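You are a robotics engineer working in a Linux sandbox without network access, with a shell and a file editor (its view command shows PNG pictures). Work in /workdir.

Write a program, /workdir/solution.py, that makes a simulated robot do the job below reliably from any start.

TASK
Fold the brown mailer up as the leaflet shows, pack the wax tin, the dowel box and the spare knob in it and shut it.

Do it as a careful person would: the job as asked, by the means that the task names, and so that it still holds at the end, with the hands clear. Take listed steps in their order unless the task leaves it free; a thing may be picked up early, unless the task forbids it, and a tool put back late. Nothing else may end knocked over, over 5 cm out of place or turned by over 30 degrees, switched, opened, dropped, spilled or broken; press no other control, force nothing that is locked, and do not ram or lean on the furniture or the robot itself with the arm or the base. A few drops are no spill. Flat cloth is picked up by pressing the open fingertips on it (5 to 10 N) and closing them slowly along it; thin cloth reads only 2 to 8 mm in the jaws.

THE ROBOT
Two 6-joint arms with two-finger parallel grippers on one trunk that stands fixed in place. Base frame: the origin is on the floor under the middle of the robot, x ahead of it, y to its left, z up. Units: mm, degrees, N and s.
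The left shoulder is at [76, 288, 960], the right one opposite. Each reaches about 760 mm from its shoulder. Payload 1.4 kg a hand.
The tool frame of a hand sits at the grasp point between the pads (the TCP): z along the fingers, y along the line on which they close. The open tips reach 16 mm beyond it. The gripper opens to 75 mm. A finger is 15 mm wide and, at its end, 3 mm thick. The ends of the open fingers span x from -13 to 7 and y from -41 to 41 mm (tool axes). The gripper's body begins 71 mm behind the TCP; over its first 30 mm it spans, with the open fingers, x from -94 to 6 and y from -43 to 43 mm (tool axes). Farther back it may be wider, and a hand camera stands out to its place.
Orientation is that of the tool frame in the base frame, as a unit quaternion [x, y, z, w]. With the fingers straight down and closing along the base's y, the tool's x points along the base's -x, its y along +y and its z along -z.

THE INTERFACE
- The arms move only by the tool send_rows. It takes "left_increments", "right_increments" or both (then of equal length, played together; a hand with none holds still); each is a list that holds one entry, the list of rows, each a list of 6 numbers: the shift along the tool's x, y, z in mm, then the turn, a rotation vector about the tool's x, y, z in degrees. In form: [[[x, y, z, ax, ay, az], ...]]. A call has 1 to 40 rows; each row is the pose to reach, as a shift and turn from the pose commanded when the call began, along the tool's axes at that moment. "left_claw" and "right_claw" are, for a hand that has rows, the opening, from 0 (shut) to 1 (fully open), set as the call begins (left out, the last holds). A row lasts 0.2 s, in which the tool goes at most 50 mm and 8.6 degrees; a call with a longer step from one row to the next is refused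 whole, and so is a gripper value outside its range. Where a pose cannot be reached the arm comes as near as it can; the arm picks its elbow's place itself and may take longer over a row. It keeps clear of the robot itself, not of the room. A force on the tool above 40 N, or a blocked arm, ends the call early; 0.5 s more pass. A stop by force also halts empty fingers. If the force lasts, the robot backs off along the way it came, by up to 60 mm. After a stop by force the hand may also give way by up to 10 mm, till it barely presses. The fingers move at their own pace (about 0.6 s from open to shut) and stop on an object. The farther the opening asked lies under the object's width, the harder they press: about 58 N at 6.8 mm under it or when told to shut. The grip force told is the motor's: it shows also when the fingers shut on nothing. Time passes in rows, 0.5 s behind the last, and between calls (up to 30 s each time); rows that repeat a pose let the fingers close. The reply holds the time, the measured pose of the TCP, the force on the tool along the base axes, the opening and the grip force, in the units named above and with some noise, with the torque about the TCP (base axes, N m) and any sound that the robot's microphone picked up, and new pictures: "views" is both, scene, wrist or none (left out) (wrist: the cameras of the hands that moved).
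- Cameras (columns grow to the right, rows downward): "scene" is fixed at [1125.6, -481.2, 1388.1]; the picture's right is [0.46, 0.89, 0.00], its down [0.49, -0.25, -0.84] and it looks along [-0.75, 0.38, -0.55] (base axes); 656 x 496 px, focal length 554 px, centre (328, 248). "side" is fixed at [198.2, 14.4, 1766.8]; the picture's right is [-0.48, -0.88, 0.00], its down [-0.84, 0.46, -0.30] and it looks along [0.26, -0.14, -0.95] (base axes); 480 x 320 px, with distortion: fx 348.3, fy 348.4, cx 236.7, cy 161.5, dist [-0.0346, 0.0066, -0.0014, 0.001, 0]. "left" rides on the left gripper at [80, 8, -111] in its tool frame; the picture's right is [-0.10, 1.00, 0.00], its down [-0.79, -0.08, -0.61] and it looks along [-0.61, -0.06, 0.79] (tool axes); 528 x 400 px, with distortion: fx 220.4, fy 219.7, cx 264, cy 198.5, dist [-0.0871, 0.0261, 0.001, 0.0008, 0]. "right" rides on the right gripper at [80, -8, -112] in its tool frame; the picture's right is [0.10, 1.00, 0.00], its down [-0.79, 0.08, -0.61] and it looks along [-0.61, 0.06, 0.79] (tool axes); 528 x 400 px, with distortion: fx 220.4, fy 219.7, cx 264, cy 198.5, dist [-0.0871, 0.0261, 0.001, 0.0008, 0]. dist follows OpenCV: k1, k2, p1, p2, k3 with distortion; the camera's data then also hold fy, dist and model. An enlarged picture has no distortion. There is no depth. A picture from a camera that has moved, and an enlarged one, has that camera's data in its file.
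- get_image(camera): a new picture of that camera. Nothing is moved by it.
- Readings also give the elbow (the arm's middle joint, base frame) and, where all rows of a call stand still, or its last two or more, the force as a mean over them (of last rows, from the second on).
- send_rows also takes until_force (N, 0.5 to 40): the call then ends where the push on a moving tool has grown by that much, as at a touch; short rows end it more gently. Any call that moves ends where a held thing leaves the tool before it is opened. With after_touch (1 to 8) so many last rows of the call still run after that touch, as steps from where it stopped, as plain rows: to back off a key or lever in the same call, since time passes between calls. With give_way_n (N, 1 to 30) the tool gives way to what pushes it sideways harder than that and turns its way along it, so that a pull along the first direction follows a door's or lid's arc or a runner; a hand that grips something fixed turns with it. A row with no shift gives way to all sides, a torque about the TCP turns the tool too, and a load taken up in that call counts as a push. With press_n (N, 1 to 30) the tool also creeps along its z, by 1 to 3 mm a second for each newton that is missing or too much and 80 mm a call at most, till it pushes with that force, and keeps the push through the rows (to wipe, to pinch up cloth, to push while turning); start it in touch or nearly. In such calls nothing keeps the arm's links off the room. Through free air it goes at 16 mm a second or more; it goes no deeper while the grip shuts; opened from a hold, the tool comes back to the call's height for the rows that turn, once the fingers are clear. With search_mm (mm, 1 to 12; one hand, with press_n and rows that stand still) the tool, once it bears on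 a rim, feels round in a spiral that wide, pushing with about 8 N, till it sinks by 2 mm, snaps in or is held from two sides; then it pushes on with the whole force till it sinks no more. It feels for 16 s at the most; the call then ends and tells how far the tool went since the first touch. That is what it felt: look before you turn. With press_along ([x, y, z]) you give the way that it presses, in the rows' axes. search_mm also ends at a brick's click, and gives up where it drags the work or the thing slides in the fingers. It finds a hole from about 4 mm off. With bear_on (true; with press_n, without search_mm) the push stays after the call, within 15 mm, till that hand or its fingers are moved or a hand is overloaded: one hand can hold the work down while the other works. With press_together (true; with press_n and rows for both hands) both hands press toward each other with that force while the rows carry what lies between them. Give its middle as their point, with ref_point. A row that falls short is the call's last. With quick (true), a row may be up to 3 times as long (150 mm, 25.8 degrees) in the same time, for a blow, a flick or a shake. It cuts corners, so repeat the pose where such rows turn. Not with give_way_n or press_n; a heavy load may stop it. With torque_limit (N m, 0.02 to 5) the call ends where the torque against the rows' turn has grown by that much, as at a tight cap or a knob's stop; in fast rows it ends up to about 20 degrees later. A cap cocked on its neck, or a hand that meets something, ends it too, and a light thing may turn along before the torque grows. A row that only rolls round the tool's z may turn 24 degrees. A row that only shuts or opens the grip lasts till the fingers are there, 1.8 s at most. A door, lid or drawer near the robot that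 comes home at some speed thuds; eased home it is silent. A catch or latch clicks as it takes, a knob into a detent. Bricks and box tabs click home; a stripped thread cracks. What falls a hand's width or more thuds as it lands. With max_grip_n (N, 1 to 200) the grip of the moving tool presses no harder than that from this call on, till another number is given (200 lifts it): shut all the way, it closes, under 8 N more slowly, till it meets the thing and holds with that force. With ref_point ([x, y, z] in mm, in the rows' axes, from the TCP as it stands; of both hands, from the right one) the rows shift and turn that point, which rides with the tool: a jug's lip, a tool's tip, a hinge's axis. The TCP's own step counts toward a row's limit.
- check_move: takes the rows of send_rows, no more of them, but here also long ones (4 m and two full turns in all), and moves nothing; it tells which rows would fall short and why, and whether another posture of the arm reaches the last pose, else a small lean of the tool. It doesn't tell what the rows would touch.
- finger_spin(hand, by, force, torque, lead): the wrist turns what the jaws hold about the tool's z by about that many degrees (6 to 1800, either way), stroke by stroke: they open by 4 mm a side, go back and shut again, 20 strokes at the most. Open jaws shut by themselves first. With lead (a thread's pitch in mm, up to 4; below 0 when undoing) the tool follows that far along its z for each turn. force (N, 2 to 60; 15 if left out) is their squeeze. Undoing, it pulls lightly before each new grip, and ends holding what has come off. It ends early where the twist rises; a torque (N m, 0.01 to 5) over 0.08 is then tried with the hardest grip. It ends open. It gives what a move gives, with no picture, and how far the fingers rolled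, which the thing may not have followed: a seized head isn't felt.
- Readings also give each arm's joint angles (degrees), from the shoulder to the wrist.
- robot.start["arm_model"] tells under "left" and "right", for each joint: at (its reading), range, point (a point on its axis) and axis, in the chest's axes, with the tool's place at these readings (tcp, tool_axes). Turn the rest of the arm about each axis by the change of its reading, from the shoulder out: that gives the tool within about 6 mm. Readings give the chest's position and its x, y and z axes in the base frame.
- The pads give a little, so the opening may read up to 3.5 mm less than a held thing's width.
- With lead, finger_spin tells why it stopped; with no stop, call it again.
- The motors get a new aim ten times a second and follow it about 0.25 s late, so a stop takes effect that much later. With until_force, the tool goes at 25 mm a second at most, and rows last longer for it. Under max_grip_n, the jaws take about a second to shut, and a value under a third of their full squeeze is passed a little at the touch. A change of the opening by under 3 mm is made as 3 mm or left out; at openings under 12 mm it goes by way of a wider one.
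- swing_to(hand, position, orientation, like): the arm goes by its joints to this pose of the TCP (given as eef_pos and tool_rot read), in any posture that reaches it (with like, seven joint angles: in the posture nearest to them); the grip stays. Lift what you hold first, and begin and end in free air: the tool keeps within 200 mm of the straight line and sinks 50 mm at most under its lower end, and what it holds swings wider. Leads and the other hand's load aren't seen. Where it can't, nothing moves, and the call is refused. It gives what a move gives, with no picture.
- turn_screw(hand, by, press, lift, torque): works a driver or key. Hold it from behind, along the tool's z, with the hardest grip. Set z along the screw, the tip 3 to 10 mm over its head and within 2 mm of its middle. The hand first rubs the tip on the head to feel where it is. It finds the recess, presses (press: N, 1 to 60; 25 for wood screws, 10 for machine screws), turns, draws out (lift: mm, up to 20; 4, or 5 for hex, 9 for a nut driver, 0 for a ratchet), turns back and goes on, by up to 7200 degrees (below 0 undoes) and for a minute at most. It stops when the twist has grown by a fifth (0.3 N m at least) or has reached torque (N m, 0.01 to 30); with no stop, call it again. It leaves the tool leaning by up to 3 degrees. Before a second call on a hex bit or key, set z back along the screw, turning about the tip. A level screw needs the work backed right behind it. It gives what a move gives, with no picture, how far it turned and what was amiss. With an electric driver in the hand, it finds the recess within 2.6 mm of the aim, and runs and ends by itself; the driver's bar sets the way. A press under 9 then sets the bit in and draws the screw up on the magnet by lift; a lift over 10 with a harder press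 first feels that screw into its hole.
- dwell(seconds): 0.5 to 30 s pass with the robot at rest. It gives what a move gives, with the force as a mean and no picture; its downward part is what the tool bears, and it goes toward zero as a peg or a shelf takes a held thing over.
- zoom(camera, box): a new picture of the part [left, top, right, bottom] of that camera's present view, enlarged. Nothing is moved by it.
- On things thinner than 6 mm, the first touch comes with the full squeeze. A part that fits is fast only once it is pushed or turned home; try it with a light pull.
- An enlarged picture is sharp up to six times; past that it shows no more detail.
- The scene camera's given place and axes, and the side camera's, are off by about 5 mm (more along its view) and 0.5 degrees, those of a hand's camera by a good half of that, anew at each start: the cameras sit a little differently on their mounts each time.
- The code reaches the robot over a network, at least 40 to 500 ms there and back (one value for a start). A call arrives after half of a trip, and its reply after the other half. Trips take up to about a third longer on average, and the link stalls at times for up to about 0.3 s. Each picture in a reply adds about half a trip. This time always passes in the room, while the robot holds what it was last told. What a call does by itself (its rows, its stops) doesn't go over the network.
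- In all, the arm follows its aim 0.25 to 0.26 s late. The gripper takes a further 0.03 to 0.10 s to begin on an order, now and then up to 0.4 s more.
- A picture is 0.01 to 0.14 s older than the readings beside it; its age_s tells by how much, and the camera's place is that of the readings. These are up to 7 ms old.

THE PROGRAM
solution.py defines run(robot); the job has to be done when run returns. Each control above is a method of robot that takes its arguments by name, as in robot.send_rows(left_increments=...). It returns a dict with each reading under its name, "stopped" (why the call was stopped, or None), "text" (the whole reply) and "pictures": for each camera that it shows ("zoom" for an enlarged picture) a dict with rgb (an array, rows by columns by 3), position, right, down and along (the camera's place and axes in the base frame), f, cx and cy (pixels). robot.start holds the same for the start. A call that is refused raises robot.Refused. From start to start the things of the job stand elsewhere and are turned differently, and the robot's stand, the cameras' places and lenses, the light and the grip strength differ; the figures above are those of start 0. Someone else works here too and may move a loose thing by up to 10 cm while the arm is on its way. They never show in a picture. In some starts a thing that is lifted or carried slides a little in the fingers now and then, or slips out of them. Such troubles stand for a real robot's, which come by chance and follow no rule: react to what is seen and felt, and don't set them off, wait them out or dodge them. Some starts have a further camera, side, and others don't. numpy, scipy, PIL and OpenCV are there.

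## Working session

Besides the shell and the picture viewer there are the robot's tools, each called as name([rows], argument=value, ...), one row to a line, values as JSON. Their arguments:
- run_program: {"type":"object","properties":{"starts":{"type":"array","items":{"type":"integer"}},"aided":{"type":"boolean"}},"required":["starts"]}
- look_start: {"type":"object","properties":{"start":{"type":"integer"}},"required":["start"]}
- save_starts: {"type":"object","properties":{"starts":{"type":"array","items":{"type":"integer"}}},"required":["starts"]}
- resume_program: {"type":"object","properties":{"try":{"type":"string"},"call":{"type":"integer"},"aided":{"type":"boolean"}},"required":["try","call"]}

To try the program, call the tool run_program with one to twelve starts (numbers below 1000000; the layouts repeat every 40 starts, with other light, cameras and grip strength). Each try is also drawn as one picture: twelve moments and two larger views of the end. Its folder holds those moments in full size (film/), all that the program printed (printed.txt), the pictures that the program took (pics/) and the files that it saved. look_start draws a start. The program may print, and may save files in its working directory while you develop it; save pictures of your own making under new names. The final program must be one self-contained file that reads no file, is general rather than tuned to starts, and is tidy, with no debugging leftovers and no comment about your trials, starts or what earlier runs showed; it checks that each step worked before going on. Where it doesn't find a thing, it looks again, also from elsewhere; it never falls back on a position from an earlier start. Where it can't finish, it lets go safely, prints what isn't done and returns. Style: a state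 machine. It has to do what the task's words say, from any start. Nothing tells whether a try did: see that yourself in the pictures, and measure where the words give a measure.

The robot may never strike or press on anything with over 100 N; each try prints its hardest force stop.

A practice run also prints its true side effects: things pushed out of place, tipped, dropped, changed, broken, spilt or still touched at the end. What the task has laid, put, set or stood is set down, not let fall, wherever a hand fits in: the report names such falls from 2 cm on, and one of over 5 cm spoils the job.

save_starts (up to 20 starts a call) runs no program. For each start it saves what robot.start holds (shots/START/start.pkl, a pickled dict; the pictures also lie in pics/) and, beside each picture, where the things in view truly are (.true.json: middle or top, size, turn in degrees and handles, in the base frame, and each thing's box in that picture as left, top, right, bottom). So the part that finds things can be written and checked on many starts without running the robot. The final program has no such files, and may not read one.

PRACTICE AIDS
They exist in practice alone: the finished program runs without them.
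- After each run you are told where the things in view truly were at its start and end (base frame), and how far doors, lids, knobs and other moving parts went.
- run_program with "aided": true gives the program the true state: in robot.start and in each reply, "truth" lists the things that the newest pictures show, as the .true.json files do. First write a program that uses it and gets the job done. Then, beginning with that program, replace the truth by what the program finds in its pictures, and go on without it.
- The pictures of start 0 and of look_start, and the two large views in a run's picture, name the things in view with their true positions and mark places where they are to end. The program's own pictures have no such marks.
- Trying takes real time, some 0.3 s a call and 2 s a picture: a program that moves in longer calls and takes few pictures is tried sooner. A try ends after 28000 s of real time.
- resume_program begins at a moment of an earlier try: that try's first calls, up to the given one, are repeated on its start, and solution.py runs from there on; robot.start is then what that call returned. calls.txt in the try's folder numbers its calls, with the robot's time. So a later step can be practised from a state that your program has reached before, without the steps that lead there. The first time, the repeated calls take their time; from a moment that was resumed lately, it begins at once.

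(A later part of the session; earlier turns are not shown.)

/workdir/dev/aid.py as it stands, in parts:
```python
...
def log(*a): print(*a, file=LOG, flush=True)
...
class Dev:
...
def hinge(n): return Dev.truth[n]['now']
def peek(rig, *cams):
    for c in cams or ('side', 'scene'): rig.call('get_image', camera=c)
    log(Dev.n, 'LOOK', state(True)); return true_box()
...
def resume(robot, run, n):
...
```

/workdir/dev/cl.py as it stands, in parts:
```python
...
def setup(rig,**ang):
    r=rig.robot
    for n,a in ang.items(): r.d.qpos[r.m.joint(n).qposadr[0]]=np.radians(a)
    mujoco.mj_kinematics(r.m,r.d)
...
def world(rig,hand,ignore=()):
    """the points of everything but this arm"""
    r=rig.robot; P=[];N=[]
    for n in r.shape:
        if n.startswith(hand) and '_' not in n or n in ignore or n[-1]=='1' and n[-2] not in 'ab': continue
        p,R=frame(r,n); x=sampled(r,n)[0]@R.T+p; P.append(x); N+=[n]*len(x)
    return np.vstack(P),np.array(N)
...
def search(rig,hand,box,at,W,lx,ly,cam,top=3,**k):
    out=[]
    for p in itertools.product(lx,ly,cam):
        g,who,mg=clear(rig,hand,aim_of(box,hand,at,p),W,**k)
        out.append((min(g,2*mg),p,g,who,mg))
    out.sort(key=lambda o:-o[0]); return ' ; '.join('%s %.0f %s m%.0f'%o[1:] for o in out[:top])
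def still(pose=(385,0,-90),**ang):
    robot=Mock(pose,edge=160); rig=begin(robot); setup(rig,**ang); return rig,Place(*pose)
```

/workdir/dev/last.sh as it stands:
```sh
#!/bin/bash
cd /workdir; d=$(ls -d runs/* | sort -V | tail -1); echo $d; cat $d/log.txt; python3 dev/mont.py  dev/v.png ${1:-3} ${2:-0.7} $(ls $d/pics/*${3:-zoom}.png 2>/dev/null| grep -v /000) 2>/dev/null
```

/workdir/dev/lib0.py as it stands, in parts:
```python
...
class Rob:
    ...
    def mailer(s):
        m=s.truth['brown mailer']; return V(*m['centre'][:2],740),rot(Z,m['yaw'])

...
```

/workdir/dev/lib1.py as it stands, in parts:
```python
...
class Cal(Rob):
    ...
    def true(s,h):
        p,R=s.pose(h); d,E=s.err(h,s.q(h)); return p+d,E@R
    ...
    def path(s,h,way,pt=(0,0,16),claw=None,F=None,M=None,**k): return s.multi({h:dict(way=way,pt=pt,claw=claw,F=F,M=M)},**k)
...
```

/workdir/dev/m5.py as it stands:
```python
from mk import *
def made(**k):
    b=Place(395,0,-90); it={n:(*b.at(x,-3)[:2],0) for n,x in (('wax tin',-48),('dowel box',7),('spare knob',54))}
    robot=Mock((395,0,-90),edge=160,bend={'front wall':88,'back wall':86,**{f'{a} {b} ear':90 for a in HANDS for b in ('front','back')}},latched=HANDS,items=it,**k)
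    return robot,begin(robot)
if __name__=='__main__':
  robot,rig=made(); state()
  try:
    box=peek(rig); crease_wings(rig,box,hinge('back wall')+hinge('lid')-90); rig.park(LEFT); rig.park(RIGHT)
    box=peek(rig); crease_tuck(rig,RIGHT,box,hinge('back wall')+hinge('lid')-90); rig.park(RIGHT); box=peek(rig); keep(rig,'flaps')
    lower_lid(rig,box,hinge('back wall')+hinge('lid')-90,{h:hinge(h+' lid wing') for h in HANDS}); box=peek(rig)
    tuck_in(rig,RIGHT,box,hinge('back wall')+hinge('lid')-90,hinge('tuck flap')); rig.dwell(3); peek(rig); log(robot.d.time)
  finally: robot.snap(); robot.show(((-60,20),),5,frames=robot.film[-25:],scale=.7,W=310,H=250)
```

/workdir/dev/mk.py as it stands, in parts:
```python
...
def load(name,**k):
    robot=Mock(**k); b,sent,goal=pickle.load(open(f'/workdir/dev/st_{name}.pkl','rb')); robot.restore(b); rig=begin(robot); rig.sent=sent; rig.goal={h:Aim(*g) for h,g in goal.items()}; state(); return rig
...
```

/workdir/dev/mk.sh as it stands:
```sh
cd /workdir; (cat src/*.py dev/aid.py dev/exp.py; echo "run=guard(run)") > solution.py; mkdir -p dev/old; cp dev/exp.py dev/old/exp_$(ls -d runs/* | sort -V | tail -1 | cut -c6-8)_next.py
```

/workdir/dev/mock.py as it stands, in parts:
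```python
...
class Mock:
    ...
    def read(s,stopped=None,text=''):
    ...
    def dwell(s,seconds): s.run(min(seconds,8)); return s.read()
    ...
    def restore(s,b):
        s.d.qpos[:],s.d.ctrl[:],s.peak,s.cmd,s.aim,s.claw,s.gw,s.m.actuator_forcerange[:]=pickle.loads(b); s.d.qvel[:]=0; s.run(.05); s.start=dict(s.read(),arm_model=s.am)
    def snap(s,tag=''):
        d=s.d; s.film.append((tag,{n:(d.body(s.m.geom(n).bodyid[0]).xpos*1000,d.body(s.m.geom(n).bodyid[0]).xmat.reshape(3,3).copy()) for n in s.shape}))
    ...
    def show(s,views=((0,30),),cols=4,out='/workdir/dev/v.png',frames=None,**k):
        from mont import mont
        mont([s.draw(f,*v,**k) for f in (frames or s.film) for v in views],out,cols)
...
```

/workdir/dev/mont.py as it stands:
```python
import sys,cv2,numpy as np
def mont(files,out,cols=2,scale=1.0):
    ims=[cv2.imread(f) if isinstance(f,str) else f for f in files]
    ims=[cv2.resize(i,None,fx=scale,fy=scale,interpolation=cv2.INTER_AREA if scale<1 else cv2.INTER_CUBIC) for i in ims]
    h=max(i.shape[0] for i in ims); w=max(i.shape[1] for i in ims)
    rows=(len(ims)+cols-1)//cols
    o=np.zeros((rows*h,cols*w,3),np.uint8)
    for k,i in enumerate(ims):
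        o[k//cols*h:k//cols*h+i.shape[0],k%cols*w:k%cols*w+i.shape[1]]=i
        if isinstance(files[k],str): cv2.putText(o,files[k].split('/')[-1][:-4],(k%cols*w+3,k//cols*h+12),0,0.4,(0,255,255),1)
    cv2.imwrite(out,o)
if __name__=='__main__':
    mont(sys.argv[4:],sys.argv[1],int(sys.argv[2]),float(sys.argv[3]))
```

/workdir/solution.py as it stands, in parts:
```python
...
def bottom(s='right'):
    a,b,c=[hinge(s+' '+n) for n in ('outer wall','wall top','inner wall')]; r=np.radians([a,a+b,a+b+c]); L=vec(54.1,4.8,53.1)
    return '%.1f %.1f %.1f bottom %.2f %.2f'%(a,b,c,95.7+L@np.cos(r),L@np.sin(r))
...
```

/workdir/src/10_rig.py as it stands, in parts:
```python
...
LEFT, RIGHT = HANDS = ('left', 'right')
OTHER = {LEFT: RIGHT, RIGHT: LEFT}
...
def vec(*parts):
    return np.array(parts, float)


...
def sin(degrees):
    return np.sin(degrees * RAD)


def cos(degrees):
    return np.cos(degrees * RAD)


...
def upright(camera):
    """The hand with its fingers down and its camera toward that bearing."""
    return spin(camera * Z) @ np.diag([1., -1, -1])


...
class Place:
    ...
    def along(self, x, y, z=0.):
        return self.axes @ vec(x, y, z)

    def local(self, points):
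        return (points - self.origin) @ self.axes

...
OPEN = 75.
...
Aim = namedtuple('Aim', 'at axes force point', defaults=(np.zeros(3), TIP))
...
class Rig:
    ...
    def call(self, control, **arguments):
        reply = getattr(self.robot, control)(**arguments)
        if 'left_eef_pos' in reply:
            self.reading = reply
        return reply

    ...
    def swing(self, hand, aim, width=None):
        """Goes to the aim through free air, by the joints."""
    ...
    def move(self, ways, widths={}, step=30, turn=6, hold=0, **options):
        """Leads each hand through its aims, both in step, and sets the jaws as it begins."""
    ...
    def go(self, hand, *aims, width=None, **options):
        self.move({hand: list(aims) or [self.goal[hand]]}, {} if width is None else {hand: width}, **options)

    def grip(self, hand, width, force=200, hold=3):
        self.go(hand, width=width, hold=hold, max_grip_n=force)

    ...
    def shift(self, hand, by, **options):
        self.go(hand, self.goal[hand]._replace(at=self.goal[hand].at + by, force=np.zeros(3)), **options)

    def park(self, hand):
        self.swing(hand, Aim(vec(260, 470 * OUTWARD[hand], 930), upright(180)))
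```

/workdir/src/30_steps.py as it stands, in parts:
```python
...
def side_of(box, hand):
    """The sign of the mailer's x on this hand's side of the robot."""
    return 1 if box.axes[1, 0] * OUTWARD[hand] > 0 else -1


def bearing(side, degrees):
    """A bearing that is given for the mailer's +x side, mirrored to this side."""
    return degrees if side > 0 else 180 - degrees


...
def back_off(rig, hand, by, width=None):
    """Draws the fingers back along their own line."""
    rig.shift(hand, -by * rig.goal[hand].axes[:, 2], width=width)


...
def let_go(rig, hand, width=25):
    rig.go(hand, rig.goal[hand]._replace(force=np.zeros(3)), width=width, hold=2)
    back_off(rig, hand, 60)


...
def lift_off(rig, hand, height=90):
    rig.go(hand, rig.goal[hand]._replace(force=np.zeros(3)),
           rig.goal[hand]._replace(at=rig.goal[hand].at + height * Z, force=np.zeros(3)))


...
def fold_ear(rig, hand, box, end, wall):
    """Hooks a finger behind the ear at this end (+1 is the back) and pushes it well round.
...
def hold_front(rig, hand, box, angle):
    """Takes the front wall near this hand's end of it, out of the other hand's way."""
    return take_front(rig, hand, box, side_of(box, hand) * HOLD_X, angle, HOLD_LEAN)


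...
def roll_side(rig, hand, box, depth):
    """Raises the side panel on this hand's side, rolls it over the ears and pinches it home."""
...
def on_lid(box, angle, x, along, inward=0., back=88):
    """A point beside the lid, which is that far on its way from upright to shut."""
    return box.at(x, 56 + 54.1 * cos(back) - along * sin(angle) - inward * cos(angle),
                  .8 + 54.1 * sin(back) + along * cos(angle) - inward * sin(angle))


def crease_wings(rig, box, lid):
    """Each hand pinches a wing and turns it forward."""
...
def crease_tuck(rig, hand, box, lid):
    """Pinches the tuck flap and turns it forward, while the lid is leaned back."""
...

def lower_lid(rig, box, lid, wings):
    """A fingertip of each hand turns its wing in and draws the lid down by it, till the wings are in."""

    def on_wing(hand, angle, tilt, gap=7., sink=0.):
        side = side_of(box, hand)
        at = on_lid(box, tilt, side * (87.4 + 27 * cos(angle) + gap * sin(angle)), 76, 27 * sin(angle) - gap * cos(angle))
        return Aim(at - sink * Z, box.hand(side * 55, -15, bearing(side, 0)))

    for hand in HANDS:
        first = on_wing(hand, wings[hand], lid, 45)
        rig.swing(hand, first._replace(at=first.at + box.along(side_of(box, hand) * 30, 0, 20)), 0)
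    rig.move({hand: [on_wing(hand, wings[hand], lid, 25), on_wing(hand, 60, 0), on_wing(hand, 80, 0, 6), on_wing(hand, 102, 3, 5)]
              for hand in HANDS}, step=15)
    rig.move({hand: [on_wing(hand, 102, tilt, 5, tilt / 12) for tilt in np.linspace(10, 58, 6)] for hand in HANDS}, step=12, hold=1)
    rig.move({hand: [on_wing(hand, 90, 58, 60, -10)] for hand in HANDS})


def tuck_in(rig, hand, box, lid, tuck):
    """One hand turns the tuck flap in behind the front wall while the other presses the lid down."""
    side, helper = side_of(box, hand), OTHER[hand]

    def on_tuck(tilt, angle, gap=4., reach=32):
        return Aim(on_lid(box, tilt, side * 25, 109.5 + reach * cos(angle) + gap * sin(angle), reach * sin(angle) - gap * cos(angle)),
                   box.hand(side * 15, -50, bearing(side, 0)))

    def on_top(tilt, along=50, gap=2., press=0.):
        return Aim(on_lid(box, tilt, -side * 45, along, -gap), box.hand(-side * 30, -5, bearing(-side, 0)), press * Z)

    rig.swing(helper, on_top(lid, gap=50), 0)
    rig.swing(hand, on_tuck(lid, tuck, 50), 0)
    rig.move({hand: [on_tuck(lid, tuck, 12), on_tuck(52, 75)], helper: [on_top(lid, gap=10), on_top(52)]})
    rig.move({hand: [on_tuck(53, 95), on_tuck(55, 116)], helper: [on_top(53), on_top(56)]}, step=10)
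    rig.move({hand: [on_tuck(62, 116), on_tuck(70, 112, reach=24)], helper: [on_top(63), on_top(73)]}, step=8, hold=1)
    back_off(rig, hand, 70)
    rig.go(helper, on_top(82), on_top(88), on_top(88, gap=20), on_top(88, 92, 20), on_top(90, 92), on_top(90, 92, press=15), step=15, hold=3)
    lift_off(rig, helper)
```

View /workdir/dev/v.png

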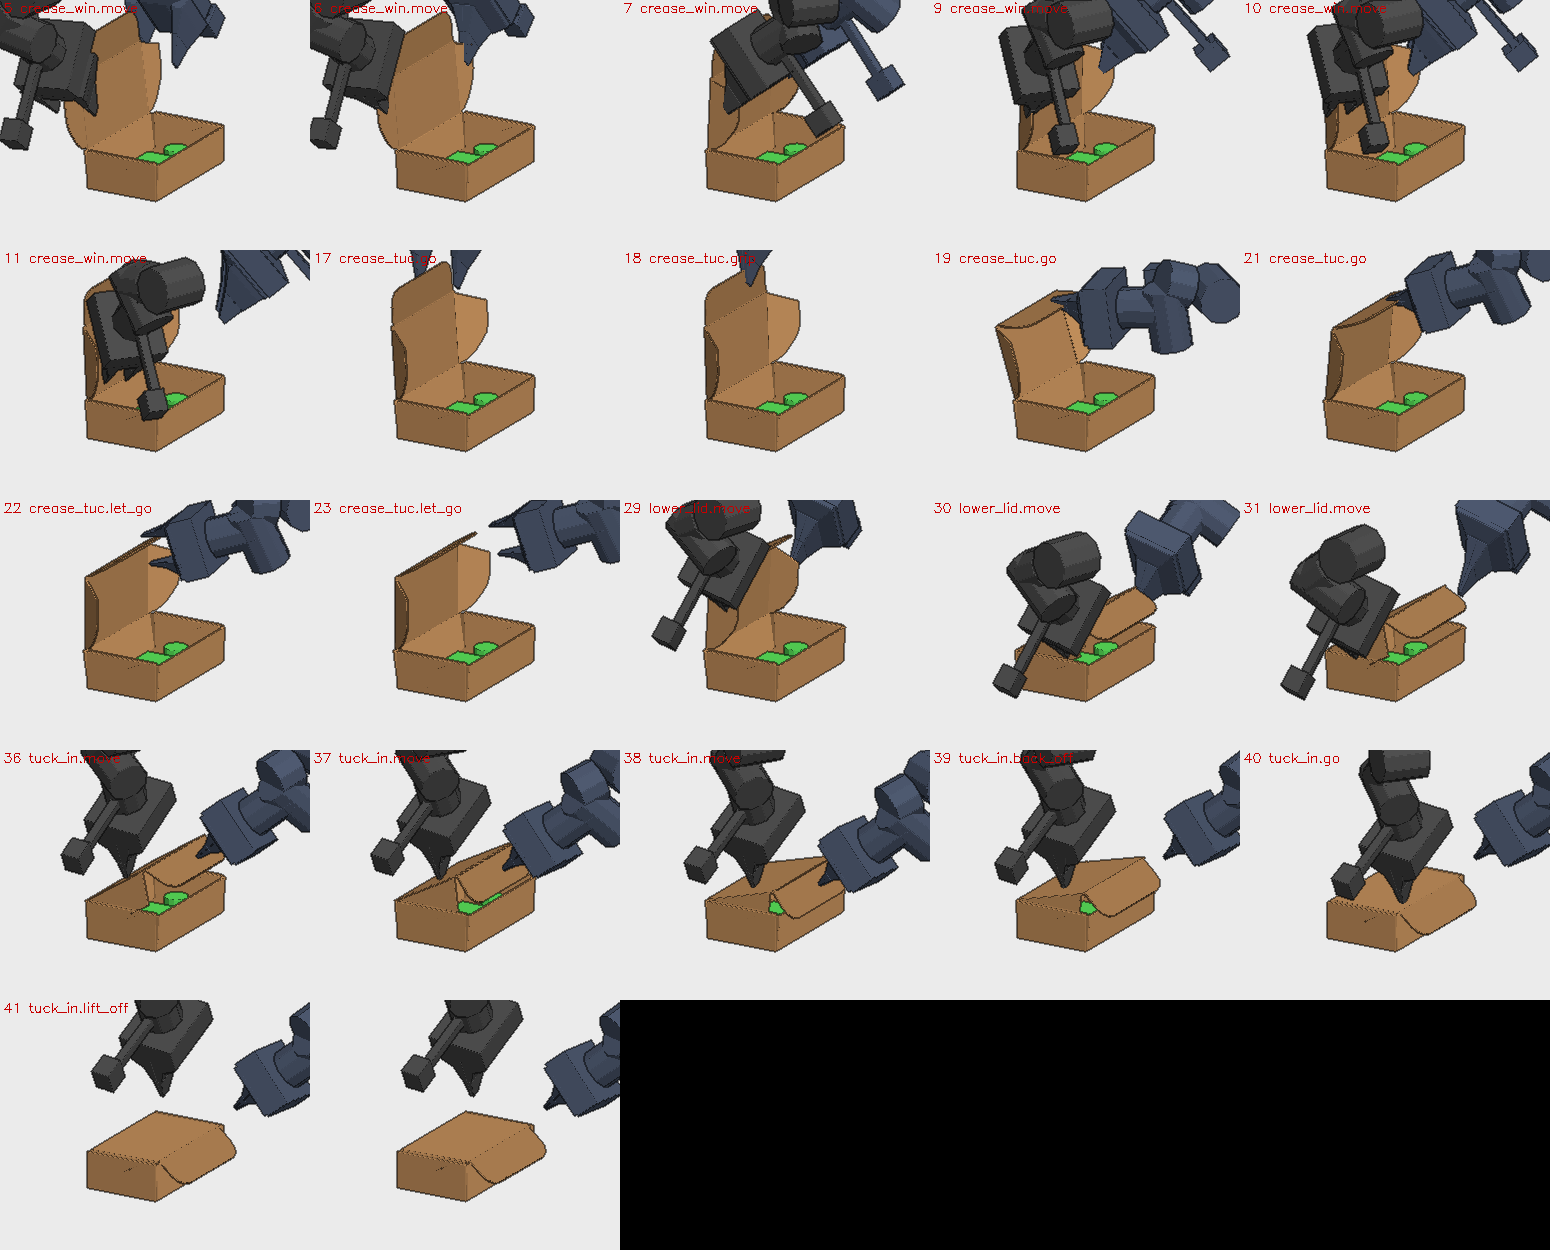

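```bash
cd /workdir; python3 - <<'E'
s=open('src/30_steps.py').read()
a=s.index('def lower_lid')
s=s[:a]+'''def lower_lid(rig, box, lid, wings):
    """A fingertip of each hand turns its wing in and draws the lid down by it, till the wings are in."""

    def on_wing(hand, angle, tilt, gap=4., push=0.):
        side = side_of(box, hand)
        at = on_lid(box, tilt, side * (87.4 + 27 * cos(angle) + gap * sin(angle)), 76, 27 * sin(angle) - gap * cos(angle))
        return Aim(at, box.hand(side * 55, -15, bearing(side, 0)), box.along(side * push, 0))

    for hand in HANDS:
        first = on_wing(hand, wings[hand], lid, 45)
        rig.swing(hand, first._replace(at=first.at + box.along(side_of(box, hand) * 30, 0, 20)), 0)
    rig.move({hand: [on_wing(hand, wings[hand], lid, 25), on_wing(hand, 60, 0), on_wing(hand, 80, 0, push=1.5),
                     on_wing(hand, 102, 3, push=2.5)] for hand in HANDS}, step=15)
    rig.move({hand: [on_wing(hand, 102, tilt, push=2.5) for tilt in np.linspace(10, 50, 5)] for hand in HANDS}, step=12, hold=1)
    rig.move({hand: [on_wing(hand, 90, 50, 70)] for hand in HANDS})


def tuck_in(rig, hand, box, lid, tuck):
    """One hand turns the tuck flap in behind the front wall while the other holds the mailer."""
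    side, helper = side_of(box, hand), OTHER[hand]

    def on_tuck(tilt, angle, gap=3., push=0., reach=33):
        at = on_lid(box, tilt, 0, 109.5 + reach * cos(angle) + gap * sin(angle), reach * sin(angle) - gap * cos(angle))
        return Aim(at, box.hand(side * 25, -35, bearing(side, 0)), push * box.along(0, cos(tilt + angle), sin(tilt + angle)))

    def on_top(tilt, along=15, gap=2., press=0.):
        return Aim(on_lid(box, tilt, -side * 15, along, -gap), box.hand(-side * 40, 0, bearing(-side, 0)),
                   press * box.along(0, cos(tilt) / 2, 1))

    rig.swing(helper, on_top(lid, gap=90), 0)
    rig.swing(hand, on_tuck(lid, tuck, 50), 0)
    rig.move({hand: [on_tuck(lid, tuck, 12), on_tuck(lid, tuck)], helper: [on_top(lid, gap=10), on_top(lid, press=6)]})
    way = (50, 70, 1.5), (50, 85, 2.5), (50, 100, 3.5), (52, 113, 5), (58, 113, 5), (65, 113, 5), (72, 113, 5)
    rig.move({hand: [on_tuck(tilt, angle, push=push) for tilt, angle, push in way[:4]],
              helper: [on_top(tilt, press=8) for tilt, _, _ in way[:4]]}, step=8, hold=1)
    rig.move({hand: [on_tuck(tilt, angle, push=push) for tilt, angle, push in way[4:]],
              helper: [on_top(tilt, press=10) for tilt, _, _ in way[4:]]}, step=8, hold=1)
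    rig.go(hand, on_tuck(72, 100, 15))
    back_off(rig, hand, 70)
    rig.go(helper, on_top(75, gap=20), on_top(75, 92, 25), on_top(75, 92), on_top(90, 92, press=4), on_top(90, 92, press=15), step=15, hold=3)
    lift_off(rig, helper)
'''
open('src/30_steps.py','w').write(s)
E
cd dev; cat > m7.py <<'E'
from m5 import *
robot,rig=made(); b,rig.sent,goal=pickle.load(open('st_flaps.pkl','rb')); robot.restore(b); rig.goal={h:Aim(*g) for h,g in goal.items()}; rig.reading=robot.start
try:
    box=peek(rig); lower_lid(rig,box,hinge('back wall')+hinge('lid')-90,{h:hinge(h+' lid wing') for h in HANDS}); box=peek(rig)
    tuck_in(rig,RIGHT,box,hinge('back wall')+hinge('lid')-90,hinge('tuck flap')); rig.dwell(3); peek(rig); log(robot.d.time)
finally: robot.snap(); robot.show(((-80,10),),5,frames=robot.film[-10:],scale=.9,W=310,H=250)
E
python3 m7.py
```

```text
2 LOOK 392,1,740,-89 fw=86 bw=82 lid=8 tf=58 rfe=89 rbe=89 rlw=51 row=90 rwt=90 riw=90 lfe=89 lbe=89 llw=50 low=90 lwt=90 liw=90
5 lower_lid.move l w0 e[ 0  1 -1] F[ 2  3 -1] r w0 e[ 0 -1 -1] F[ 2 -3 -1] 392,1,740,-89 bw=85 rlw=100 llw=100
6 lower_lid.move l w-0 e[-1 -2  2] F[0 3 2] r w-0 e[-1  2  2] F[ 0 -3  2] 392,1,740,-89 bw=87 lid=48 rlw=104 llw=104
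7 lower_lid.move l w0 e[0 0 0] F[-1 -2  0] r w0 e[0 0 0] F[-2  2  0] 392,1,740,-89 lid=45 rlw=86 llw=86
9 LOOK 392,1,740,-89 fw=86 bw=87 lid=45 tf=58 rfe=89 rbe=89 rlw=86 row=89 rwt=90 riw=90 lfe=89 lbe=89 llw=86 low=89 lwt=90 liw=90
   text  touch left_lid_wing|leftcam leftbody|lid
12 tuck_in.move r w-0 e[-6  1 -2] F[-6 -1  6] l w-0 e[13  5  1] F[8 1 9] 375,82,740,-117 bw=83 lid=33 tf=121 rlw=44 llw=47
   text  touch left_lid_wing|leftcam leftbody|lid
13 tuck_in.move r w-0 e[-2 -9 -4] F[-7 -3  2] l w0 e[ 3 14 -9] F[6 2 4] 376,82,740,-110 bw=86 lid=39 rlw=1 llw=31
   text  touch left_lid_wing|leftcam leftbody|lid
14 tuck_in.move r w-0 e[10 -5  7] F[-5 -4  4] l w-0 e[  2  17 -12] F[4 1 2] 381,89,740,-103 lid=54 tf=124 rlw=7 llw=17
   text  touch left_lid_wing|leftcam
15 tuck_in.go r w0 e[0 0 0] F[ 2  1 -1] 377,88,740,-103 lid=50 tf=79 rlw=19 llw=21
   text  touch left_lid_wing|leftcam
16 tuck_in.back_off r w0 e[0 0 0] F[ 2  1 -1] 377,88,740,-103
   text  touch left_lid_wing|leftcam leftbody|lid
17 tuck_in.go l w0 e[ 4 -5  5] F[ 1  0 20] 343,92,740,-94 fw=91 lid=89 tf=56 rlw=-12 llw=-12
18 tuck_in.lift_off l w0 e[0 0 0] F[ 0  0 -1] 343,92,740,-94 fw=88 lid=55 tf=63 rlw=11 llw=11
21 LOOK 343,92,740,-94 fw=88 bw=87 lid=55 tf=64 rfe=89 rbe=89 rlw=11 row=90 rwt=90 riw=90 lfe=89 lbe=89 llw=11 low=90 lwt=90 liw=90
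34.350000000010645
```

```bash
cd /workdir/dev; cat > m8.py <<'E'
from cl import *
A={'front_wall':88,'back_wall':88,**{f'{a}_{b}_ear':90 for a in HANDS for b in ('front','back')},**{f'{a}_{b}':90 for a in HANDS for b in ('outer_wall','wall_top','inner_wall')},'left_lid_wing':88,'right_lid_wing':88}
rig,box=still((390,0,-90),lid=48,tuck_flap=60,**A)
for t in (42,52):
  setup(rig,lid=t+2); W=world(rig,LEFT)
  for x in (0,30,60):
    at=box.local(on_lid(box,t,0,15,-2)); at[0]=x
    print(t,x,search(rig,LEFT,box,at,W,(-10,0,10,20,30,40),(0,10,20,30),(-60,-30,0,30),top=4,tips=('lid','back_wall')))
E
python3 m8.py
```

```text
42 0 (20, 10, -60) 28 rail|lid m16 ; (30, 10, -60) 25 cam|lid m31 ; (40, 20, -30) 25 rail|lid m27 ; (40, 20, -60) 23 body|lid m25
42 30 (20, 10, -60) 28 rail|lid m20 ; (30, 20, -30) 27 rail|lid m14 ; (30, 10, -60) 26 rail|lid m31 ; (20, 20, 30) 29 body|lid m13
42 60 (10, 10, 0) 18 b0|left_lid_wing m18 ; (20, 20, 0) 17 b0|left_lid_wing m9 ; (10, 10, -60) 16 a0|left_lid_wing m12 ; (0, 0, -60) 16 a0|left_lid_wing m20
52 0 (20, 10, -60) 33 rail|lid m18 ; (10, 10, 30) 31 body|lid m17 ; (20, 10, -30) 31 rail|lid m20 ; (30, 20, 0) 30 rail|lid m18
52 30 (20, 10, -60) 33 rail|lid m21 ; (10, 10, 30) 31 body|lid m21 ; (20, 10, -30) 31 rail|lid m23 ; (10, 10, 0) 31 body|lid m15
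52 60 (0, 0, 0) 21 a0|left_lid_wing m26 ; (10, 10, 0) 19 b0|left_lid_wing m19 ; (10, 0, 0) 18 b0|left_lid_wing m36 ; (20, 20, 0) 18 b0|left_lid_wing m10
```

```bash
cd /workdir; python3 - <<'E'
s=open('src/30_steps.py').read()
s=s.replace('''        return Aim(on_lid(box, tilt, -side * 15, along, -gap), box.hand(-side * 40, 0, bearing(-side, 0)),
                   press * box.along(0, cos(tilt) / 2, 1))

    rig.swing(helper, on_top(lid, gap=90), 0)
    rig.swing(hand, on_tuck(lid, tuck, 50), 0)
    rig.move({hand: [on_tuck(lid, tuck, 12), on_tuck(lid, tuck)], helper: [on_top(lid, gap=10), on_top(lid, press=6)]})
''','''        return Aim(on_lid(box, tilt, -side * x, along, -gap), box.hand(-side * 25, 10, bearing(-side, -30)),
                   press * box.along(0, cos(tilt) / 2, 1))

    rig.swing(helper, on_top(lid, gap=30, x=180), 0)
    rig.go(helper, on_top(lid, gap=30), on_top(lid, gap=8), on_top(lid, press=6))
    first = on_tuck(lid, tuck, 30)
    rig.swing(hand, first._replace(at=first.at + box.along(side * 170, -30)), 0)
    rig.go(hand, first._replace(at=first.at + box.along(0, -30)), first, on_tuck(lid, tuck, 12), on_tuck(lid, tuck))
''').replace("def on_top(tilt, along=15, gap=2., press=0.):","def on_top(tilt, along=15, gap=2., press=0., x=25):")
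open('src/30_steps.py','w').write(s)
E
cd dev; python3 m7.py
```

```text
2 LOOK 392,1,740,-89 fw=86 bw=82 lid=8 tf=58 rfe=89 rbe=89 rlw=51 row=90 rwt=90 riw=90 lfe=89 lbe=89 llw=50 low=90 lwt=90 liw=90
5 lower_lid.move l w0 e[ 0  1 -1] F[ 2  3 -1] r w0 e[ 0 -1 -1] F[ 2 -3 -1] 392,1,740,-89 bw=85 rlw=100 llw=100
6 lower_lid.move l w-0 e[-1 -2  2] F[0 3 2] r w-0 e[-1  2  2] F[ 0 -3  2] 392,1,740,-89 bw=87 lid=48 rlw=104 llw=104
7 lower_lid.move l w0 e[0 0 0] F[-1 -2  0] r w0 e[0 0 0] F[-2  2  0] 392,1,740,-89 lid=45 rlw=86 llw=86
9 LOOK 392,1,740,-89 fw=86 bw=87 lid=45 tf=58 rfe=89 rbe=89 rlw=86 row=89 rwt=90 riw=90 lfe=89 lbe=89 llw=86 low=89 lwt=90 liw=90
11 tuck_in.go l w0 e[0 1 1] F[ 4 -2  4] 392,2,740,-89 bw=91 lid=42
13 tuck_in.go r w0 e[0 0 0] F[-1  0  1] 391,3,740,-89
14 tuck_in.move r w-0 e[1 1 1] F[-6  0  2] l w-0 e[ 6  3 -3] F[4 0 6] 391,4,740,-89 bw=87 lid=60 tf=121
15 tuck_in.move r w-0 e[5 2 4] F[-4  0  1] l w0 e[12  4 -2] F[ 4  1 11] 391,5,740,-89 bw=82 lid=82 tf=118
16 tuck_in.go r w0 e[0 0 0] F[ 2  1 -1] 391,5,740,-89 fw=81 bw=89 lid=77 tf=92
17 tuck_in.back_off r w0 e[0 0 0] F[ 2  1 -1] 390,5,740,-89 bw=91 lid=74 tf=95
18 tuck_in.go l w-0 e[ 1  2 -2] F[-3  0 13] 390,6,740,-89 lid=91 tf=88
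19 tuck_in.lift_off l w0 e[0 0 0] F[-1  0 -1] 390,6,740,-89
22 LOOK 390,6,740,-89 fw=82 bw=91 lid=91 tf=88 rfe=89 rbe=89 rlw=86 row=90 rwt=91 riw=91 lfe=89 lbe=89 llw=86 low=90 lwt=91 liw=91
37.350000000003654
```

```bash
cd /workdir; grep -l move_item dev/old/* | tail -1 | xargs grep -n -A16 "def move_item"; python3 - <<'E'
import sys; sys.path.insert(0,'/workdir/dev')
import json
t=json.load(open('/workdir/shots/9/pics/000_scene.true.json'))
for x in (t if isinstance(t,list) else t.get('things',t)): print(x)
E
```

```text
1:def move_item(rig,hand,at,to,cam,z=3):
2-    ax=upright(cam); at=vec(at[0],at[1],740+z); to=vec(to[0],to[1],740+z)
3-    rig.swing(hand,Aim(at+80*Z,ax),OPEN); rig.go(hand,Aim(at,ax)); rig.grip(hand,0,12,hold=5)
4-    rig.go(hand,Aim(at+80*Z,ax),Aim(to+80*Z,ax),Aim(to+8*Z,ax),Aim(to,ax)); rig.go(hand,width=OPEN,hold=2,max_grip_n=200); rig.shift(hand,80*Z)
5-def run(robot):
6-    rig=resume(robot,'036_start9',134); Dev.side=False; Dev.quiet=False
7-    box=peek(rig); log(rig.reading['clock'])
8-    move_item(rig,RIGHT,Dev.truth['spare knob']['centre'],(380,-450),-150); rig.park(RIGHT)
9-    Dev.side='scene'
10-    depth=take_front(rig,LEFT,box,30,hinge('front wall')); box=carry(rig,LEFT,box,Place(420,110,100))
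11-    fold_back(rig,LEFT,box,depth); peek(rig); 
12-    box=carry(rig,LEFT,box,Place(365,170,-105)); let_go(rig,LEFT,50); rig.park(LEFT); box=peek(rig)
13-    take_front(rig,LEFT,box,-30,hinge('front wall')); box=carry(rig,LEFT,box,Place(370,0,-90)); let_go(rig,LEFT,50); box=peek(rig)
14-    pin_side(rig,RIGHT,box); crease_front(rig,LEFT,box,hinge('front wall')); box=peek(rig); log(rig.reading['clock'])
15-    fold_ears(rig,LEFT,box,{-1:hinge('front wall'),1:hinge('back wall')}); lift_off(rig,RIGHT); box=peek(rig); pin_side(rig,LEFT,box)
16-    fold_ears(rig,RIGHT,box,{-1:hinge('front wall'),1:hinge('back wall')}); box=peek(rig); raise_lid(rig,RIGHT,box,hinge('back wall')); lift_off(rig,LEFT); box=peek(rig); log(rig.reading['clock'])
{'name': 'brown mailer', 'centre': [321.0, 111.0, 741.0], 'size': [191.0, 112.0, 2.0], 'yaw': -61.0, 'tilt': 0, 'foot_top_z': [740.0, 742.0], 'box': [311, 205, 425, 300]}
{'name': 'wax tin', 'centre': [451.0, 451.0, 750.0], 'size': [52.0, 52.0, 20.0], 'yaw': 166.0, 'tilt': 0, 'foot_top_z': [740.0, 760.0], 'box': [244, 408, 285, 452]}
{'name': 'brown mailer inside', 'top': [325.0, 113.0, 742.0], 'size': [152.0, 86.0], 'yaw': -61.0}
{'name': 'dowel box', 'centre': [268.0, -310.0, 750.0], 'size': [60.0, 38.0, 20.0], 'yaw': -151.0, 'tilt': 0, 'foot_top_z': [740.0, 760.0], 'box': [377, 96, 407, 119]}
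{'name': 'spare knob', 'centre': [451.0, -114.0, 751.0], 'size': [34.0, 34.0, 22.0], 'yaw': 59.0, 'tilt': 0, 'foot_top_z': [740.0, 762.0], 'box': [290, 156, 308, 168]}
{'name': 'brown mailer left back ear', 'centre': [336.0, 254.0, 741.0], 'handles': [[324.0, 269.0, 741.0]], 'moves': 'turns', 'axis': [0.88, 0.48, 0.0], 'pivot': [350.0, 233.0, 741.0], 'now': 0.0, 'shut_open': [90.0, 0.0], 'box': [332, 299, 377, 332]}
{'name': 'brown mailer back wall', 'centre': [394.0, 151.0, 741.0], 'moves': 'turns', 'axis': [0.48, -0.88, 0.0], 'pivot': [371.0, 138.0, 741.0], 'now': -0.0, 'shut_open': [90.0, 0.0], 'box': [283, 225, 363, 311]}
{'name': 'brown mailer left outer wall', 'centre': [263.0, 219.0, 741.0], 'moves': 'turns', 'axis': [0.88, 0.48, 0.0], 'pivot': [276.0, 195.0, 741.0], 'now': -0.0, 'shut_open': [90.0, 0.0], 'box': [364, 276, 445, 326]}
{'name': 'brown mailer left wall top', 'centre': [249.0, 245.0, 741.0], 'moves': 'turns', 'axis': [0.88, 0.48, 0.0], 'pivot': [250.0, 243.0, 741.0], 'now': 0.0, 'shut_open': [90.0, 0.0], 'box': [382, 300, 444, 327]}
{'name': 'brown mailer left lid wing', 'centre': [416.0, 285.0, 741.0], 'handles': [[418.0, 307.0, 741.0]], 'moves': 'turns', 'axis': [0.88, 0.48, 0.0], 'pivot': [424.0, 267.0, 741.0], 'now': 0.0, 'shut_open': [90.0, 0.0], 'box': [266, 309, 330, 352]}
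{'name': 'brown mailer right front ear', 'centre': [306.0, -31.0, 741.0], 'handles': [[319.0, -47.0, 741.0]], 'moves': 'turns', 'axis': [-0.88, -0.48, 0.0], 'pivot': [293.0, -11.0, 741.0], 'now': -0.0, 'shut_open': [90.0, 0.0], 'box': [366, 184, 394, 205]}
{'name': 'brown mailer left inner wall', 'centre': [235.0, 270.0, 741.0], 'handles': [[226.0, 287.0, 741.0]], 'moves': 'turns', 'axis': [0.88, 0.48, 0.0], 'pivot': [247.0, 247.0, 741.0], 'now': 0.0, 'shut_open': [90.0, 0.0], 'box': [384, 302, 463, 353]}
{'name': 'brown mailer lid', 'centre': [466.0, 190.0, 741.0], 'moves': 'turns', 'axis': [0.48, -0.88, 0.0], 'pivot': [418.0, 164.0, 741.0], 'now': -0.0, 'shut_open': [90.0, 0.0], 'box': [224, 236, 330, 334]}
{'name': 'brown mailer right inner wall', 'centre': [408.0, -48.0, 741.0], 'handles': [[417.0, -64.0, 741.0]], 'moves': 'turns', 'axis': [-0.88, -0.48, 0.0], 'pivot': [395.0, -25.0, 741.0], 'now': 0.0, 'shut_open': [90.0, 0.0], 'box': [289, 185, 324, 203]}
{'name': 'brown mailer left front ear', 'centre': [193.0, 176.0, 741.0], 'handles': [[188.0, 195.0, 741.0]], 'moves': 'turns', 'axis': [0.88, 0.48, 0.0], 'pivot': [203.0, 153.0, 741.0], 'now': -0.0, 'shut_open': [90.0, 0.0], 'box': [426, 265, 462, 297]}
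{'name': 'brown mailer right wall top', 'centre': [394.0, -23.0, 741.0], 'moves': 'turns', 'axis': [-0.88, -0.48, 0.0], 'pivot': [393.0, -20.0, 741.0], 'now': 0.0, 'shut_open': [90.0, 0.0], 'box': [299, 195, 327, 205]}
```

```bash
cd /workdir; cat > dev/exp.py <<'E'
def move_item(rig,hand,at,cam,to,cam2,size,z=4):
    ax=upright(cam); at=vec(at[0],at[1],740+z); ax2=upright(cam2); to=to+z*Z
    rig.swing(hand,Aim(at+90*Z,ax),OPEN); rig.call('get_image',camera=hand); rig.go(hand,Aim(at,ax)); rig.grip(hand,0,12,hold=5)
    rig.shift(hand,75*Z); rig.swing(hand,Aim(to+75*Z,ax2)); rig.go(hand,Aim(to+8*Z,ax2),Aim(to,ax2)); rig.go(hand,width=size+10,hold=2,max_grip_n=200); rig.shift(hand,75*Z); rig.call('get_image',camera=hand); rig.park(hand)
def tilt(): return hinge('back wall')+hinge('lid')-90
def run(robot):
    rig=resume(robot,'047_start9',318); Dev.side=False; Dev.quiet=False
    rig.park(RIGHT); let_go(rig,LEFT,50); rig.park(LEFT); box=peek(rig)
    depth=hold_front(rig,RIGHT,box,hinge('front wall')); box=peek(rig)
    fold_ear(rig,LEFT,box,1,hinge('back wall')); fold_ear(rig,LEFT,box,-1,90); box=peek(rig)
    roll_side(rig,LEFT,box,depth); rig.park(LEFT); let_go(rig,RIGHT,50); rig.park(RIGHT); box=peek(rig); log(bottom('left'),rig.reading['clock'])
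    T=Dev.truth; log([T[n] for n in ('wax tin','dowel box','spare knob')])
    move_item(rig,LEFT,T['wax tin']['centre'],90,box.at(-48,-4,1.6),box.yaw+180,52)
    move_item(rig,RIGHT,T['dowel box']['centre'],T['dowel box']['yaw']+90,box.at(7,-4,1.6),box.yaw,60)
    move_item(rig,RIGHT,T['spare knob']['centre'],-90,box.at(54,-4,1.6),box.yaw,34)
    box=peek(rig); log([box.local(vec(*Dev.truth[n]['centre'])) for n in ('wax tin','dowel box','spare knob')],rig.reading['clock'])
    Dev.side='scene'
    crease_wings(rig,box,tilt()); rig.park(LEFT); rig.park(RIGHT)
    box=peek(rig); crease_tuck(rig,RIGHT,box,tilt()); rig.park(RIGHT); box=peek(rig)
    lower_lid(rig,box,tilt(),{h:hinge(h+' lid wing') for h in HANDS}); box=peek(rig)
    tuck_in(rig,RIGHT,box,tilt(),hinge('tuck flap')); rig.park(LEFT); rig.park(RIGHT); peek(rig); rig.dwell(10); peek(rig); log(rig.reading['clock'])
E
sh dev/mk.sh
```

```text
(no output)
```

resume_program(try="047_start9", call=318, aided=true)

```text
start 9: the program ran to its end; ended at 543 s after 44 calls; force stops 0; side effects: none; picture: runs/048_start9/film.png
truly, at the start (base frame, mm): brown mailer middle [321.0, 111.0, 741.0], turned -61.0 degrees; wax tin middle [451.0, 451.0, 750.0], turned 166.0 degrees; brown mailer inside top [325.0, 113.0, 742.0], turned -61.0 degrees; dowel box middle [268.0, -310.0, 750.0], turned -151.0 degrees; spare knob middle [451.0, -114.0, 751.0], turned 59.0 degrees; brown mailer left back ear middle [336.0, 254.0, 741.0], turned to 0.0 degrees (shut 90.0, open 0.0); brown mailer back wall middle [394.0, 151.0, 741.0], turned to -0.0 degrees (shut 90.0, open 0.0); brown mailer left outer wall middle [263.0, 219.0, 741.0], turned to -0.0 degrees (shut 90.0, open 0.0); brown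 mailer left wall top middle [249.0, 245.0, 741.0], turned to 0.0 degrees (shut 90.0, open 0.0); brown mailer left lid wing middle [416.0, 285.0, 741.0], turned to 0.0 degrees (shut 90.0, open 0.0); brown mailer right front ear middle [306.0, -31.0, 741.0], turned to -0.0 degrees (shut 90.0, open 0.0); brown mailer left inner wall middle [235.0, 270.0, 741.0], turned to 0.0 degrees (shut 90.0, open 0.0); brown mailer lid middle [466.0, 190.0, 741.0], turned to -0.0 degrees (shut 90.0, open 0.0); brown mailer right inner wall middle [408.0, -48.0, 741.0], turned to 0.0 degrees (shut 90.0, open 0.0); brown mailer left front ear middle [193.0, 176.0, 741.0], turned to -0.0 degrees (shut 90.0, open 0.0); brown mailer right wall top middle [394.0, -23.0, 741.0], turned to 0.0 degrees (shut 90.0, open 0.0)
truly, at the end (base frame, mm): brown mailer middle [400.0, -22.0, 741.0], turned -96.0 degrees; wax tin middle [451.0, 451.0, 750.0], turned 166.0 degrees; brown mailer inside top [404.0, -22.0, 742.0], turned -96.0 degrees; dowel box middle [268.0, -310.0, 750.0], turned -151.0 degrees; spare knob middle [378.0, -451.0, 751.0], turned 59.0 degrees; brown mailer right lid wing middle [450.0, -136.0, 852.0], turned to 1.4 degrees (shut 90.0, open 0.0); brown mailer right wall top middle [390.0, -115.0, 795.0], turned to 88.2 degrees (shut 90.0, open 0.0); brown mailer left inner wall middle [416.0, 120.0, 812.0], turned to 1.4 degrees (shut 90.0, open 0.0); brown mailer right outer wall middle [390.0, -117.0, 768.0], turned to 89.5 degrees (shut 90.0, open 0.0); brown mailer right inner wall middle [390.0, -112.0, 769.0], turned to 91.9 degrees (shut 90.0, open 0.0); brown mailer right back ear middle [422.0, -118.0, 768.0], turned to 89.5 degrees (shut 90.0, open 0.0);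 brown mailer left wall top middle [415.0, 109.0, 785.0], turned to 15.2 degrees (shut 90.0, open 0.0)
truly, parts that move: brown mailer left back ear turns from 90 (shut) to 0 (open) degrees: 0 at the start, 0 to 107.8 on the way, 85 at the end; brown mailer back wall turns from 90 (shut) to 0 (open) degrees: -0 at the start, -0 to 89.4 on the way, 87 at the end; brown mailer left outer wall turns from 90 (shut) to 0 (open) degrees: -0 at the start, -29.6 to 91.3 on the way, 50.7 at the end; brown mailer left wall top turns from 90 (shut) to 0 (open) degrees: 0 at the start, -7.7 to 33.3 on the way, 15.2 at the end; brown mailer left lid wing turns from 90 (shut) to 0 (open) degrees: 0 at the start, 0 to 157.6 on the way, 91.6 at the end; brown mailer right front ear turns from 90 (shut) to 0 (open) degrees: -0 at the start, -0 to 89.8 on the way, 89.5 at the end; brown mailer left inner wall turns from 90 (shut) to 0 (open) degrees: 0 at the start, -6.9 to 8.7 on the way, 1.4 at the end; brown mailer lid turns from 90 (shut) to 0 (open) degrees: -0 at the start, -1.3 to 0.9 on the way, -1.2 at the end
```

```bash
cd /workdir; sh dev/last.sh 5 0.5 scene | cut -c1-260
```

```text
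runs/048_start9
320 run.let_go l w50 e[ 0  1 -1] F[0 0 0] 393,1,741,-92 lbe=76 bw=87 low=9 rfe=90 riw=92 lfe=77 rwt=88 fw=89 rbe~90 row~90
321 run.let_go l w50 e[ 0 -1 -1] F[-1  0  0] 393,1,741,-92
324 LOOK 393,1,741,-92 lbe=76 bw~87 low=9 rfe=90 riw=92 lfe=77 rwt=88 fw~89 rbe~90 row=90
325 hold_front.take_front r w56 e[ 0 -1  0] F[-1 -1 -1] 393,1,741,-92
326 hold_front.take_front r w56 e[0 0 1] F[1 0 0] 393,1,741,-92
327 hold_front.take_front r w2 e[1 0 1] F[ 0 -1  2] 395,0,741,-93
328 hold_front.take_front r w2 e[ 0 -1  2] F[-1 -1 14] 395,1,741,-93
330 LOOK 395,1,741,-93 lbe=76 bw=87 low~9 rfe=90 riw=92 lfe=77 rwt=88 fw=90 rbe=90 row=90
332 fold_ear.go l w61 e[-12  22 -11] F[-3 20 14] 401,-19,741,-97 lbe=84 low=0 llw=110 lfe=109
334 fold_ear.go l w60 e[ 0  1 -2] F[ 0  0 -1] 401,-19,742,-97 lbe=76 bw=89 low=4 lfe=78
336 fold_ear.go l w0 e[ 2  1 -1] F[ 1  2 -2] 400,-18,742,-96 llw=65 lfe=161
338 fold_ear.go l w0 e[-1  1 -3] F[-1  1 -1] 399,-16,742,-95 lfe=94
340 LOOK 399,-16,742,-95 lbe=76 bw=89 low=4 llw~65 rfe=90 riw=92 lfe=94 rwt=88 fw=91 rbe=90 row=90
341 roll_side.go r w2 e[1 1 1] F[ 0 -1  6] 401,-25,778,-97 low=-30 lwt=-8 liw=-7
343 roll_side.go l w0 e[-1  0 -3] F[ 0  1 -2] 400,-25,779,-96 low=-10 lwt=-1 liw=-1
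344 roll_side.move l w0 e[ 0  1 -3] F[ 2  2 -2] r w2 e[2 3 1] F[-1 -1  2] 402,-14,742,-96 lbe=84 low=49 lwt=1 liw=1
345 roll_side.go r w2 e[1 2 1] F[1 2 9] 402,-14,742,-96
346 roll_side.go l w0 e[-1  1 -2] F[ 2  1 -1] 402,-14,742,-96 lbe=88 low=77
347 roll_side.go l w30 e[-1  3 -2] F[ 0  0 -2] 402,-14,742,-96 low=88 llw=79
348 roll_side.go l w29 e[ 6 21 -5] F[ 0 10  7] 402,-20,741,-97 lbe=104 low=91 llw=87 lfe=112
349 roll_side.go l w29 e[ 6 23  1] F[-2 12 14] 402,-20,741,-97 lwt=10 llw=135 liw=9
350 roll_side.go l w28 e[ 8 29  8] F[-1 13 23] 402,-20,741,-97 lwt=32 llw=153 liw=1 lfe=117
351 roll_side.go l w1 e[ 5 11  3] F[1 5 8] 402,-20,741,-97 lbe=97 lwt=27 liw=7 lfe=105
352 roll_side.go l w0 e[-4 18 -3] F[ 3  5 10] 402,-20,741,-97 lbe=99 lwt=30 llw=155 lfe=107
353 roll_side.go l w0 e[-5 19 -1] F[ 3  8 14] 402,-20,741,-97
354 roll_side.go l w0 e[-6 21 -1] F[ 3  7 17] 402,-20,741,-97 lbe=101 llw=158 liw=8 lfe=112
355 roll_side.go l w24 e[-2 33  3] F[-2 15 14] 402,-21,741,-97 lbe=108 bw=86 lwt=33 liw=-1 lfe=127
356 roll_side.back_off l w25 e[ 3  9 -1] F[ 1  2 -2] 401,-22,742,-97 lbe=90 lwt=17 llw=131 lfe=95
358 run.let_go r w50 e[ 0 -1  0] F[-2 -1  1] 400,-22,741,-96 lbe=85 low=51
359 run.let_go r w50 e[-1  0 -2] F[ 1  0 -1] 400,-22,741,-96 llw=92
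362 LOOK 400,-22,741,-96 lbe~85 bw~87 low~51 lwt=15 llw~92 rfe=90 liw=1 riw=92 lfe~94 rwt=88 fw~90 rbe=90 row=90
g:739 run:753  NameError("name 'bottom' is not defined")
```

```bash
cd /workdir; cat dev/old/exp_041_next.py; echo ----; cat dev/old/exp_046_next.py | head -5; echo ----; head -c 2500 runs/042_start9/log.txt | cut -c1-200; grep -n "LOOK" runs/041_start9/log.txt | cut -c1-200
```

```text
def run(robot):
    rig=resume(robot,'041_start9',210); Dev.side=False; Dev.quiet=False
    lift_off(rig,RIGHT); rig.park(LEFT)
    for h in HANDS:
        o=OTHER[h]; box=peek(rig); Dev.quiet=True; depth=hold_front(rig,o,box,hinge('front wall')); rig.go(o,holding(box,o,depth,80)); Dev.quiet=False; Dev.side='scene'
        fold_ear(rig,h,box,1,hinge('back wall')); fold_ear(rig,h,box,-1,80); Dev.quiet=True; Dev.side=False
        if h==LEFT: let_go(rig,o,40); rig.park(o)
    rig.park(RIGHT); peek(rig); log(rig.reading['clock'],depth); Dev.extra['depth']=depth
    Dev.quiet=False; Dev.side='side'
    roll_side(rig,RIGHT,box,depth); rig.park(RIGHT); peek(rig)
----
def bottom(s='right'):
    a,b,c=[hinge(s+' '+n) for n in ('outer wall','wall top','inner wall')]; r=np.radians([a,a+b,a+b+c]); L=vec(54.1,4.8,53.1)
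    return '%.1f %.1f %.1f bottom %.2f %.2f'%(a,b,c,95.7+L@np.cos(r),L@np.sin(r))
def run(robot):
    rig=resume(robot,'044_start9',300); Dev.side='right'; Dev.quiet=False; box=true_box(); hand=RIGHT; side=1
----
211 run.lift_off r w75 e[-1  0  0] F[ 0  1 -1] 387,4,741,-91 bw=72 rfe=-5 lfe=-5 fw=88
214 LOOK 387,4,741,-91 bw=72 rfe=-5 lfe~-5 fw=88
222 fold_ear.go l w60 e[-1  0  0] F[0 0 0] 389,4,741,-92 lbe=146 fw=80
224 fold_ear.go l w60 e[-1  1 -2] F[ 1 -1 -1] 389,4,741,-92 lbe=76
227 fold_ear.go l w0 e[ 1  1 -1] F[1 0 0] 389,3,741,-92 lfe=149
229 fold_ear.go l w0 e[-1  0 -1] F[ 2  0 -1] 389,3,741,-92 lfe=78
234 LOOK 389,3,741,-92 lbe=76 bw=73 rfe=-5 lfe=78 fw=80
242 fold_ear.go r w60 e[-1 -1 -1] F[ 0 -1  0] 389,2,741,-92 rbe=151
244 fold_ear.go r w60 e[-1  0 -2] F[ 0  0 -1] 389,2,741,-92 rbe=78
247 fold_ear.go r w0 e[ 1 -1 -1] F[ 2  0 -1] 390,2,741,-92 rfe=147
249 fold_ear.go r w0 e[-2  0 -1] F[ 0  0 -1] 390,2,741,-92 rfe=77
252 LOOK 390,2,741,-92 lbe=76 bw=74 rfe=77 lfe=78 fw=80 rbe=78
370.3 29.57424045112914
254 roll_side.go l w2 e[0 0 1] F[0 0 2] 390,10,779,-93 low=23 fw=88
257 roll_side.go r w0 e[ 0  1 -3] F[ 1  0 -1] 390,10,779,-93 lfe=81
259 roll_side.move r w0 e[ 0 -2 -3] F[-1  0 -1] l w2 e[ 2 -4  2] F[-1  0  2] 392,-1,742,-93 low=10 rfe=86 lfe=78 row=45
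261 roll_side.go l w2 e[ 2 -2  0] F[1 0 9] 392,-1,741,-93 row=47
263 roll_side.go r w0 e[-1 -2 -2] F[ 2  0 -1] 392,-1,741,-93 rfe=89 rbe=85 row=76
265 roll_side.go r w30 e[-1 -2 -1] F[ 1 -1 -1] 392,0,741,-93 rbe=89 row=89
267 roll_side.go r w30 e[ 2 -1  2] F[-1 -2  3] 392,0,741,-93 riw=54 rbe=97
269 roll_side.go r w30 e[4 0 3] F[-1 -2  3] 392,0,741,-93 riw=95 rbe=92
271 roll_side.go r w32 e[8 2 9] F[-4 -3 18] 392,0,741,-93 riw=112 rbe=90
273 roll_side.go r w6 e[ 8 -3  8] F[-4 -4 17] 392,0,741,-93 bw=76 riw=128
275 roll_side.let_go r w30 e[11  6  8] F[ 0 -1 11] 392,0,741,-93 riw=109
   text stopped in row 3 (right hand): the held thing left the tool; the commanded pose is now the measured one
277 roll_side.let_go r w30 e[0 0 0] F[-1  0  0] 391,-1,741,-93 low=7 riw=78 rbe=87 row=82
g:642 run:655 roll_side:571 let_go:350 back_off:327 shift:291 go:282 move:255 play:606 play:279  Trouble('a move was stopped (stopped in row 3 (right hand): the held thing left the tool; the commanded
1:136 LOOK 345,103,741,94 fw=65
21:173 LOOK 420,109,742,99 bw=69 fw=90
25:182 LOOK 376,165,741,-105 bw=71 fw=42
33:198 LOOK 386,4,741,-91 bw=72 fw=42
38:210 LOOK 387,4,741,-91 bw=72 rfe=-5 lfe=-5 fw=88
```

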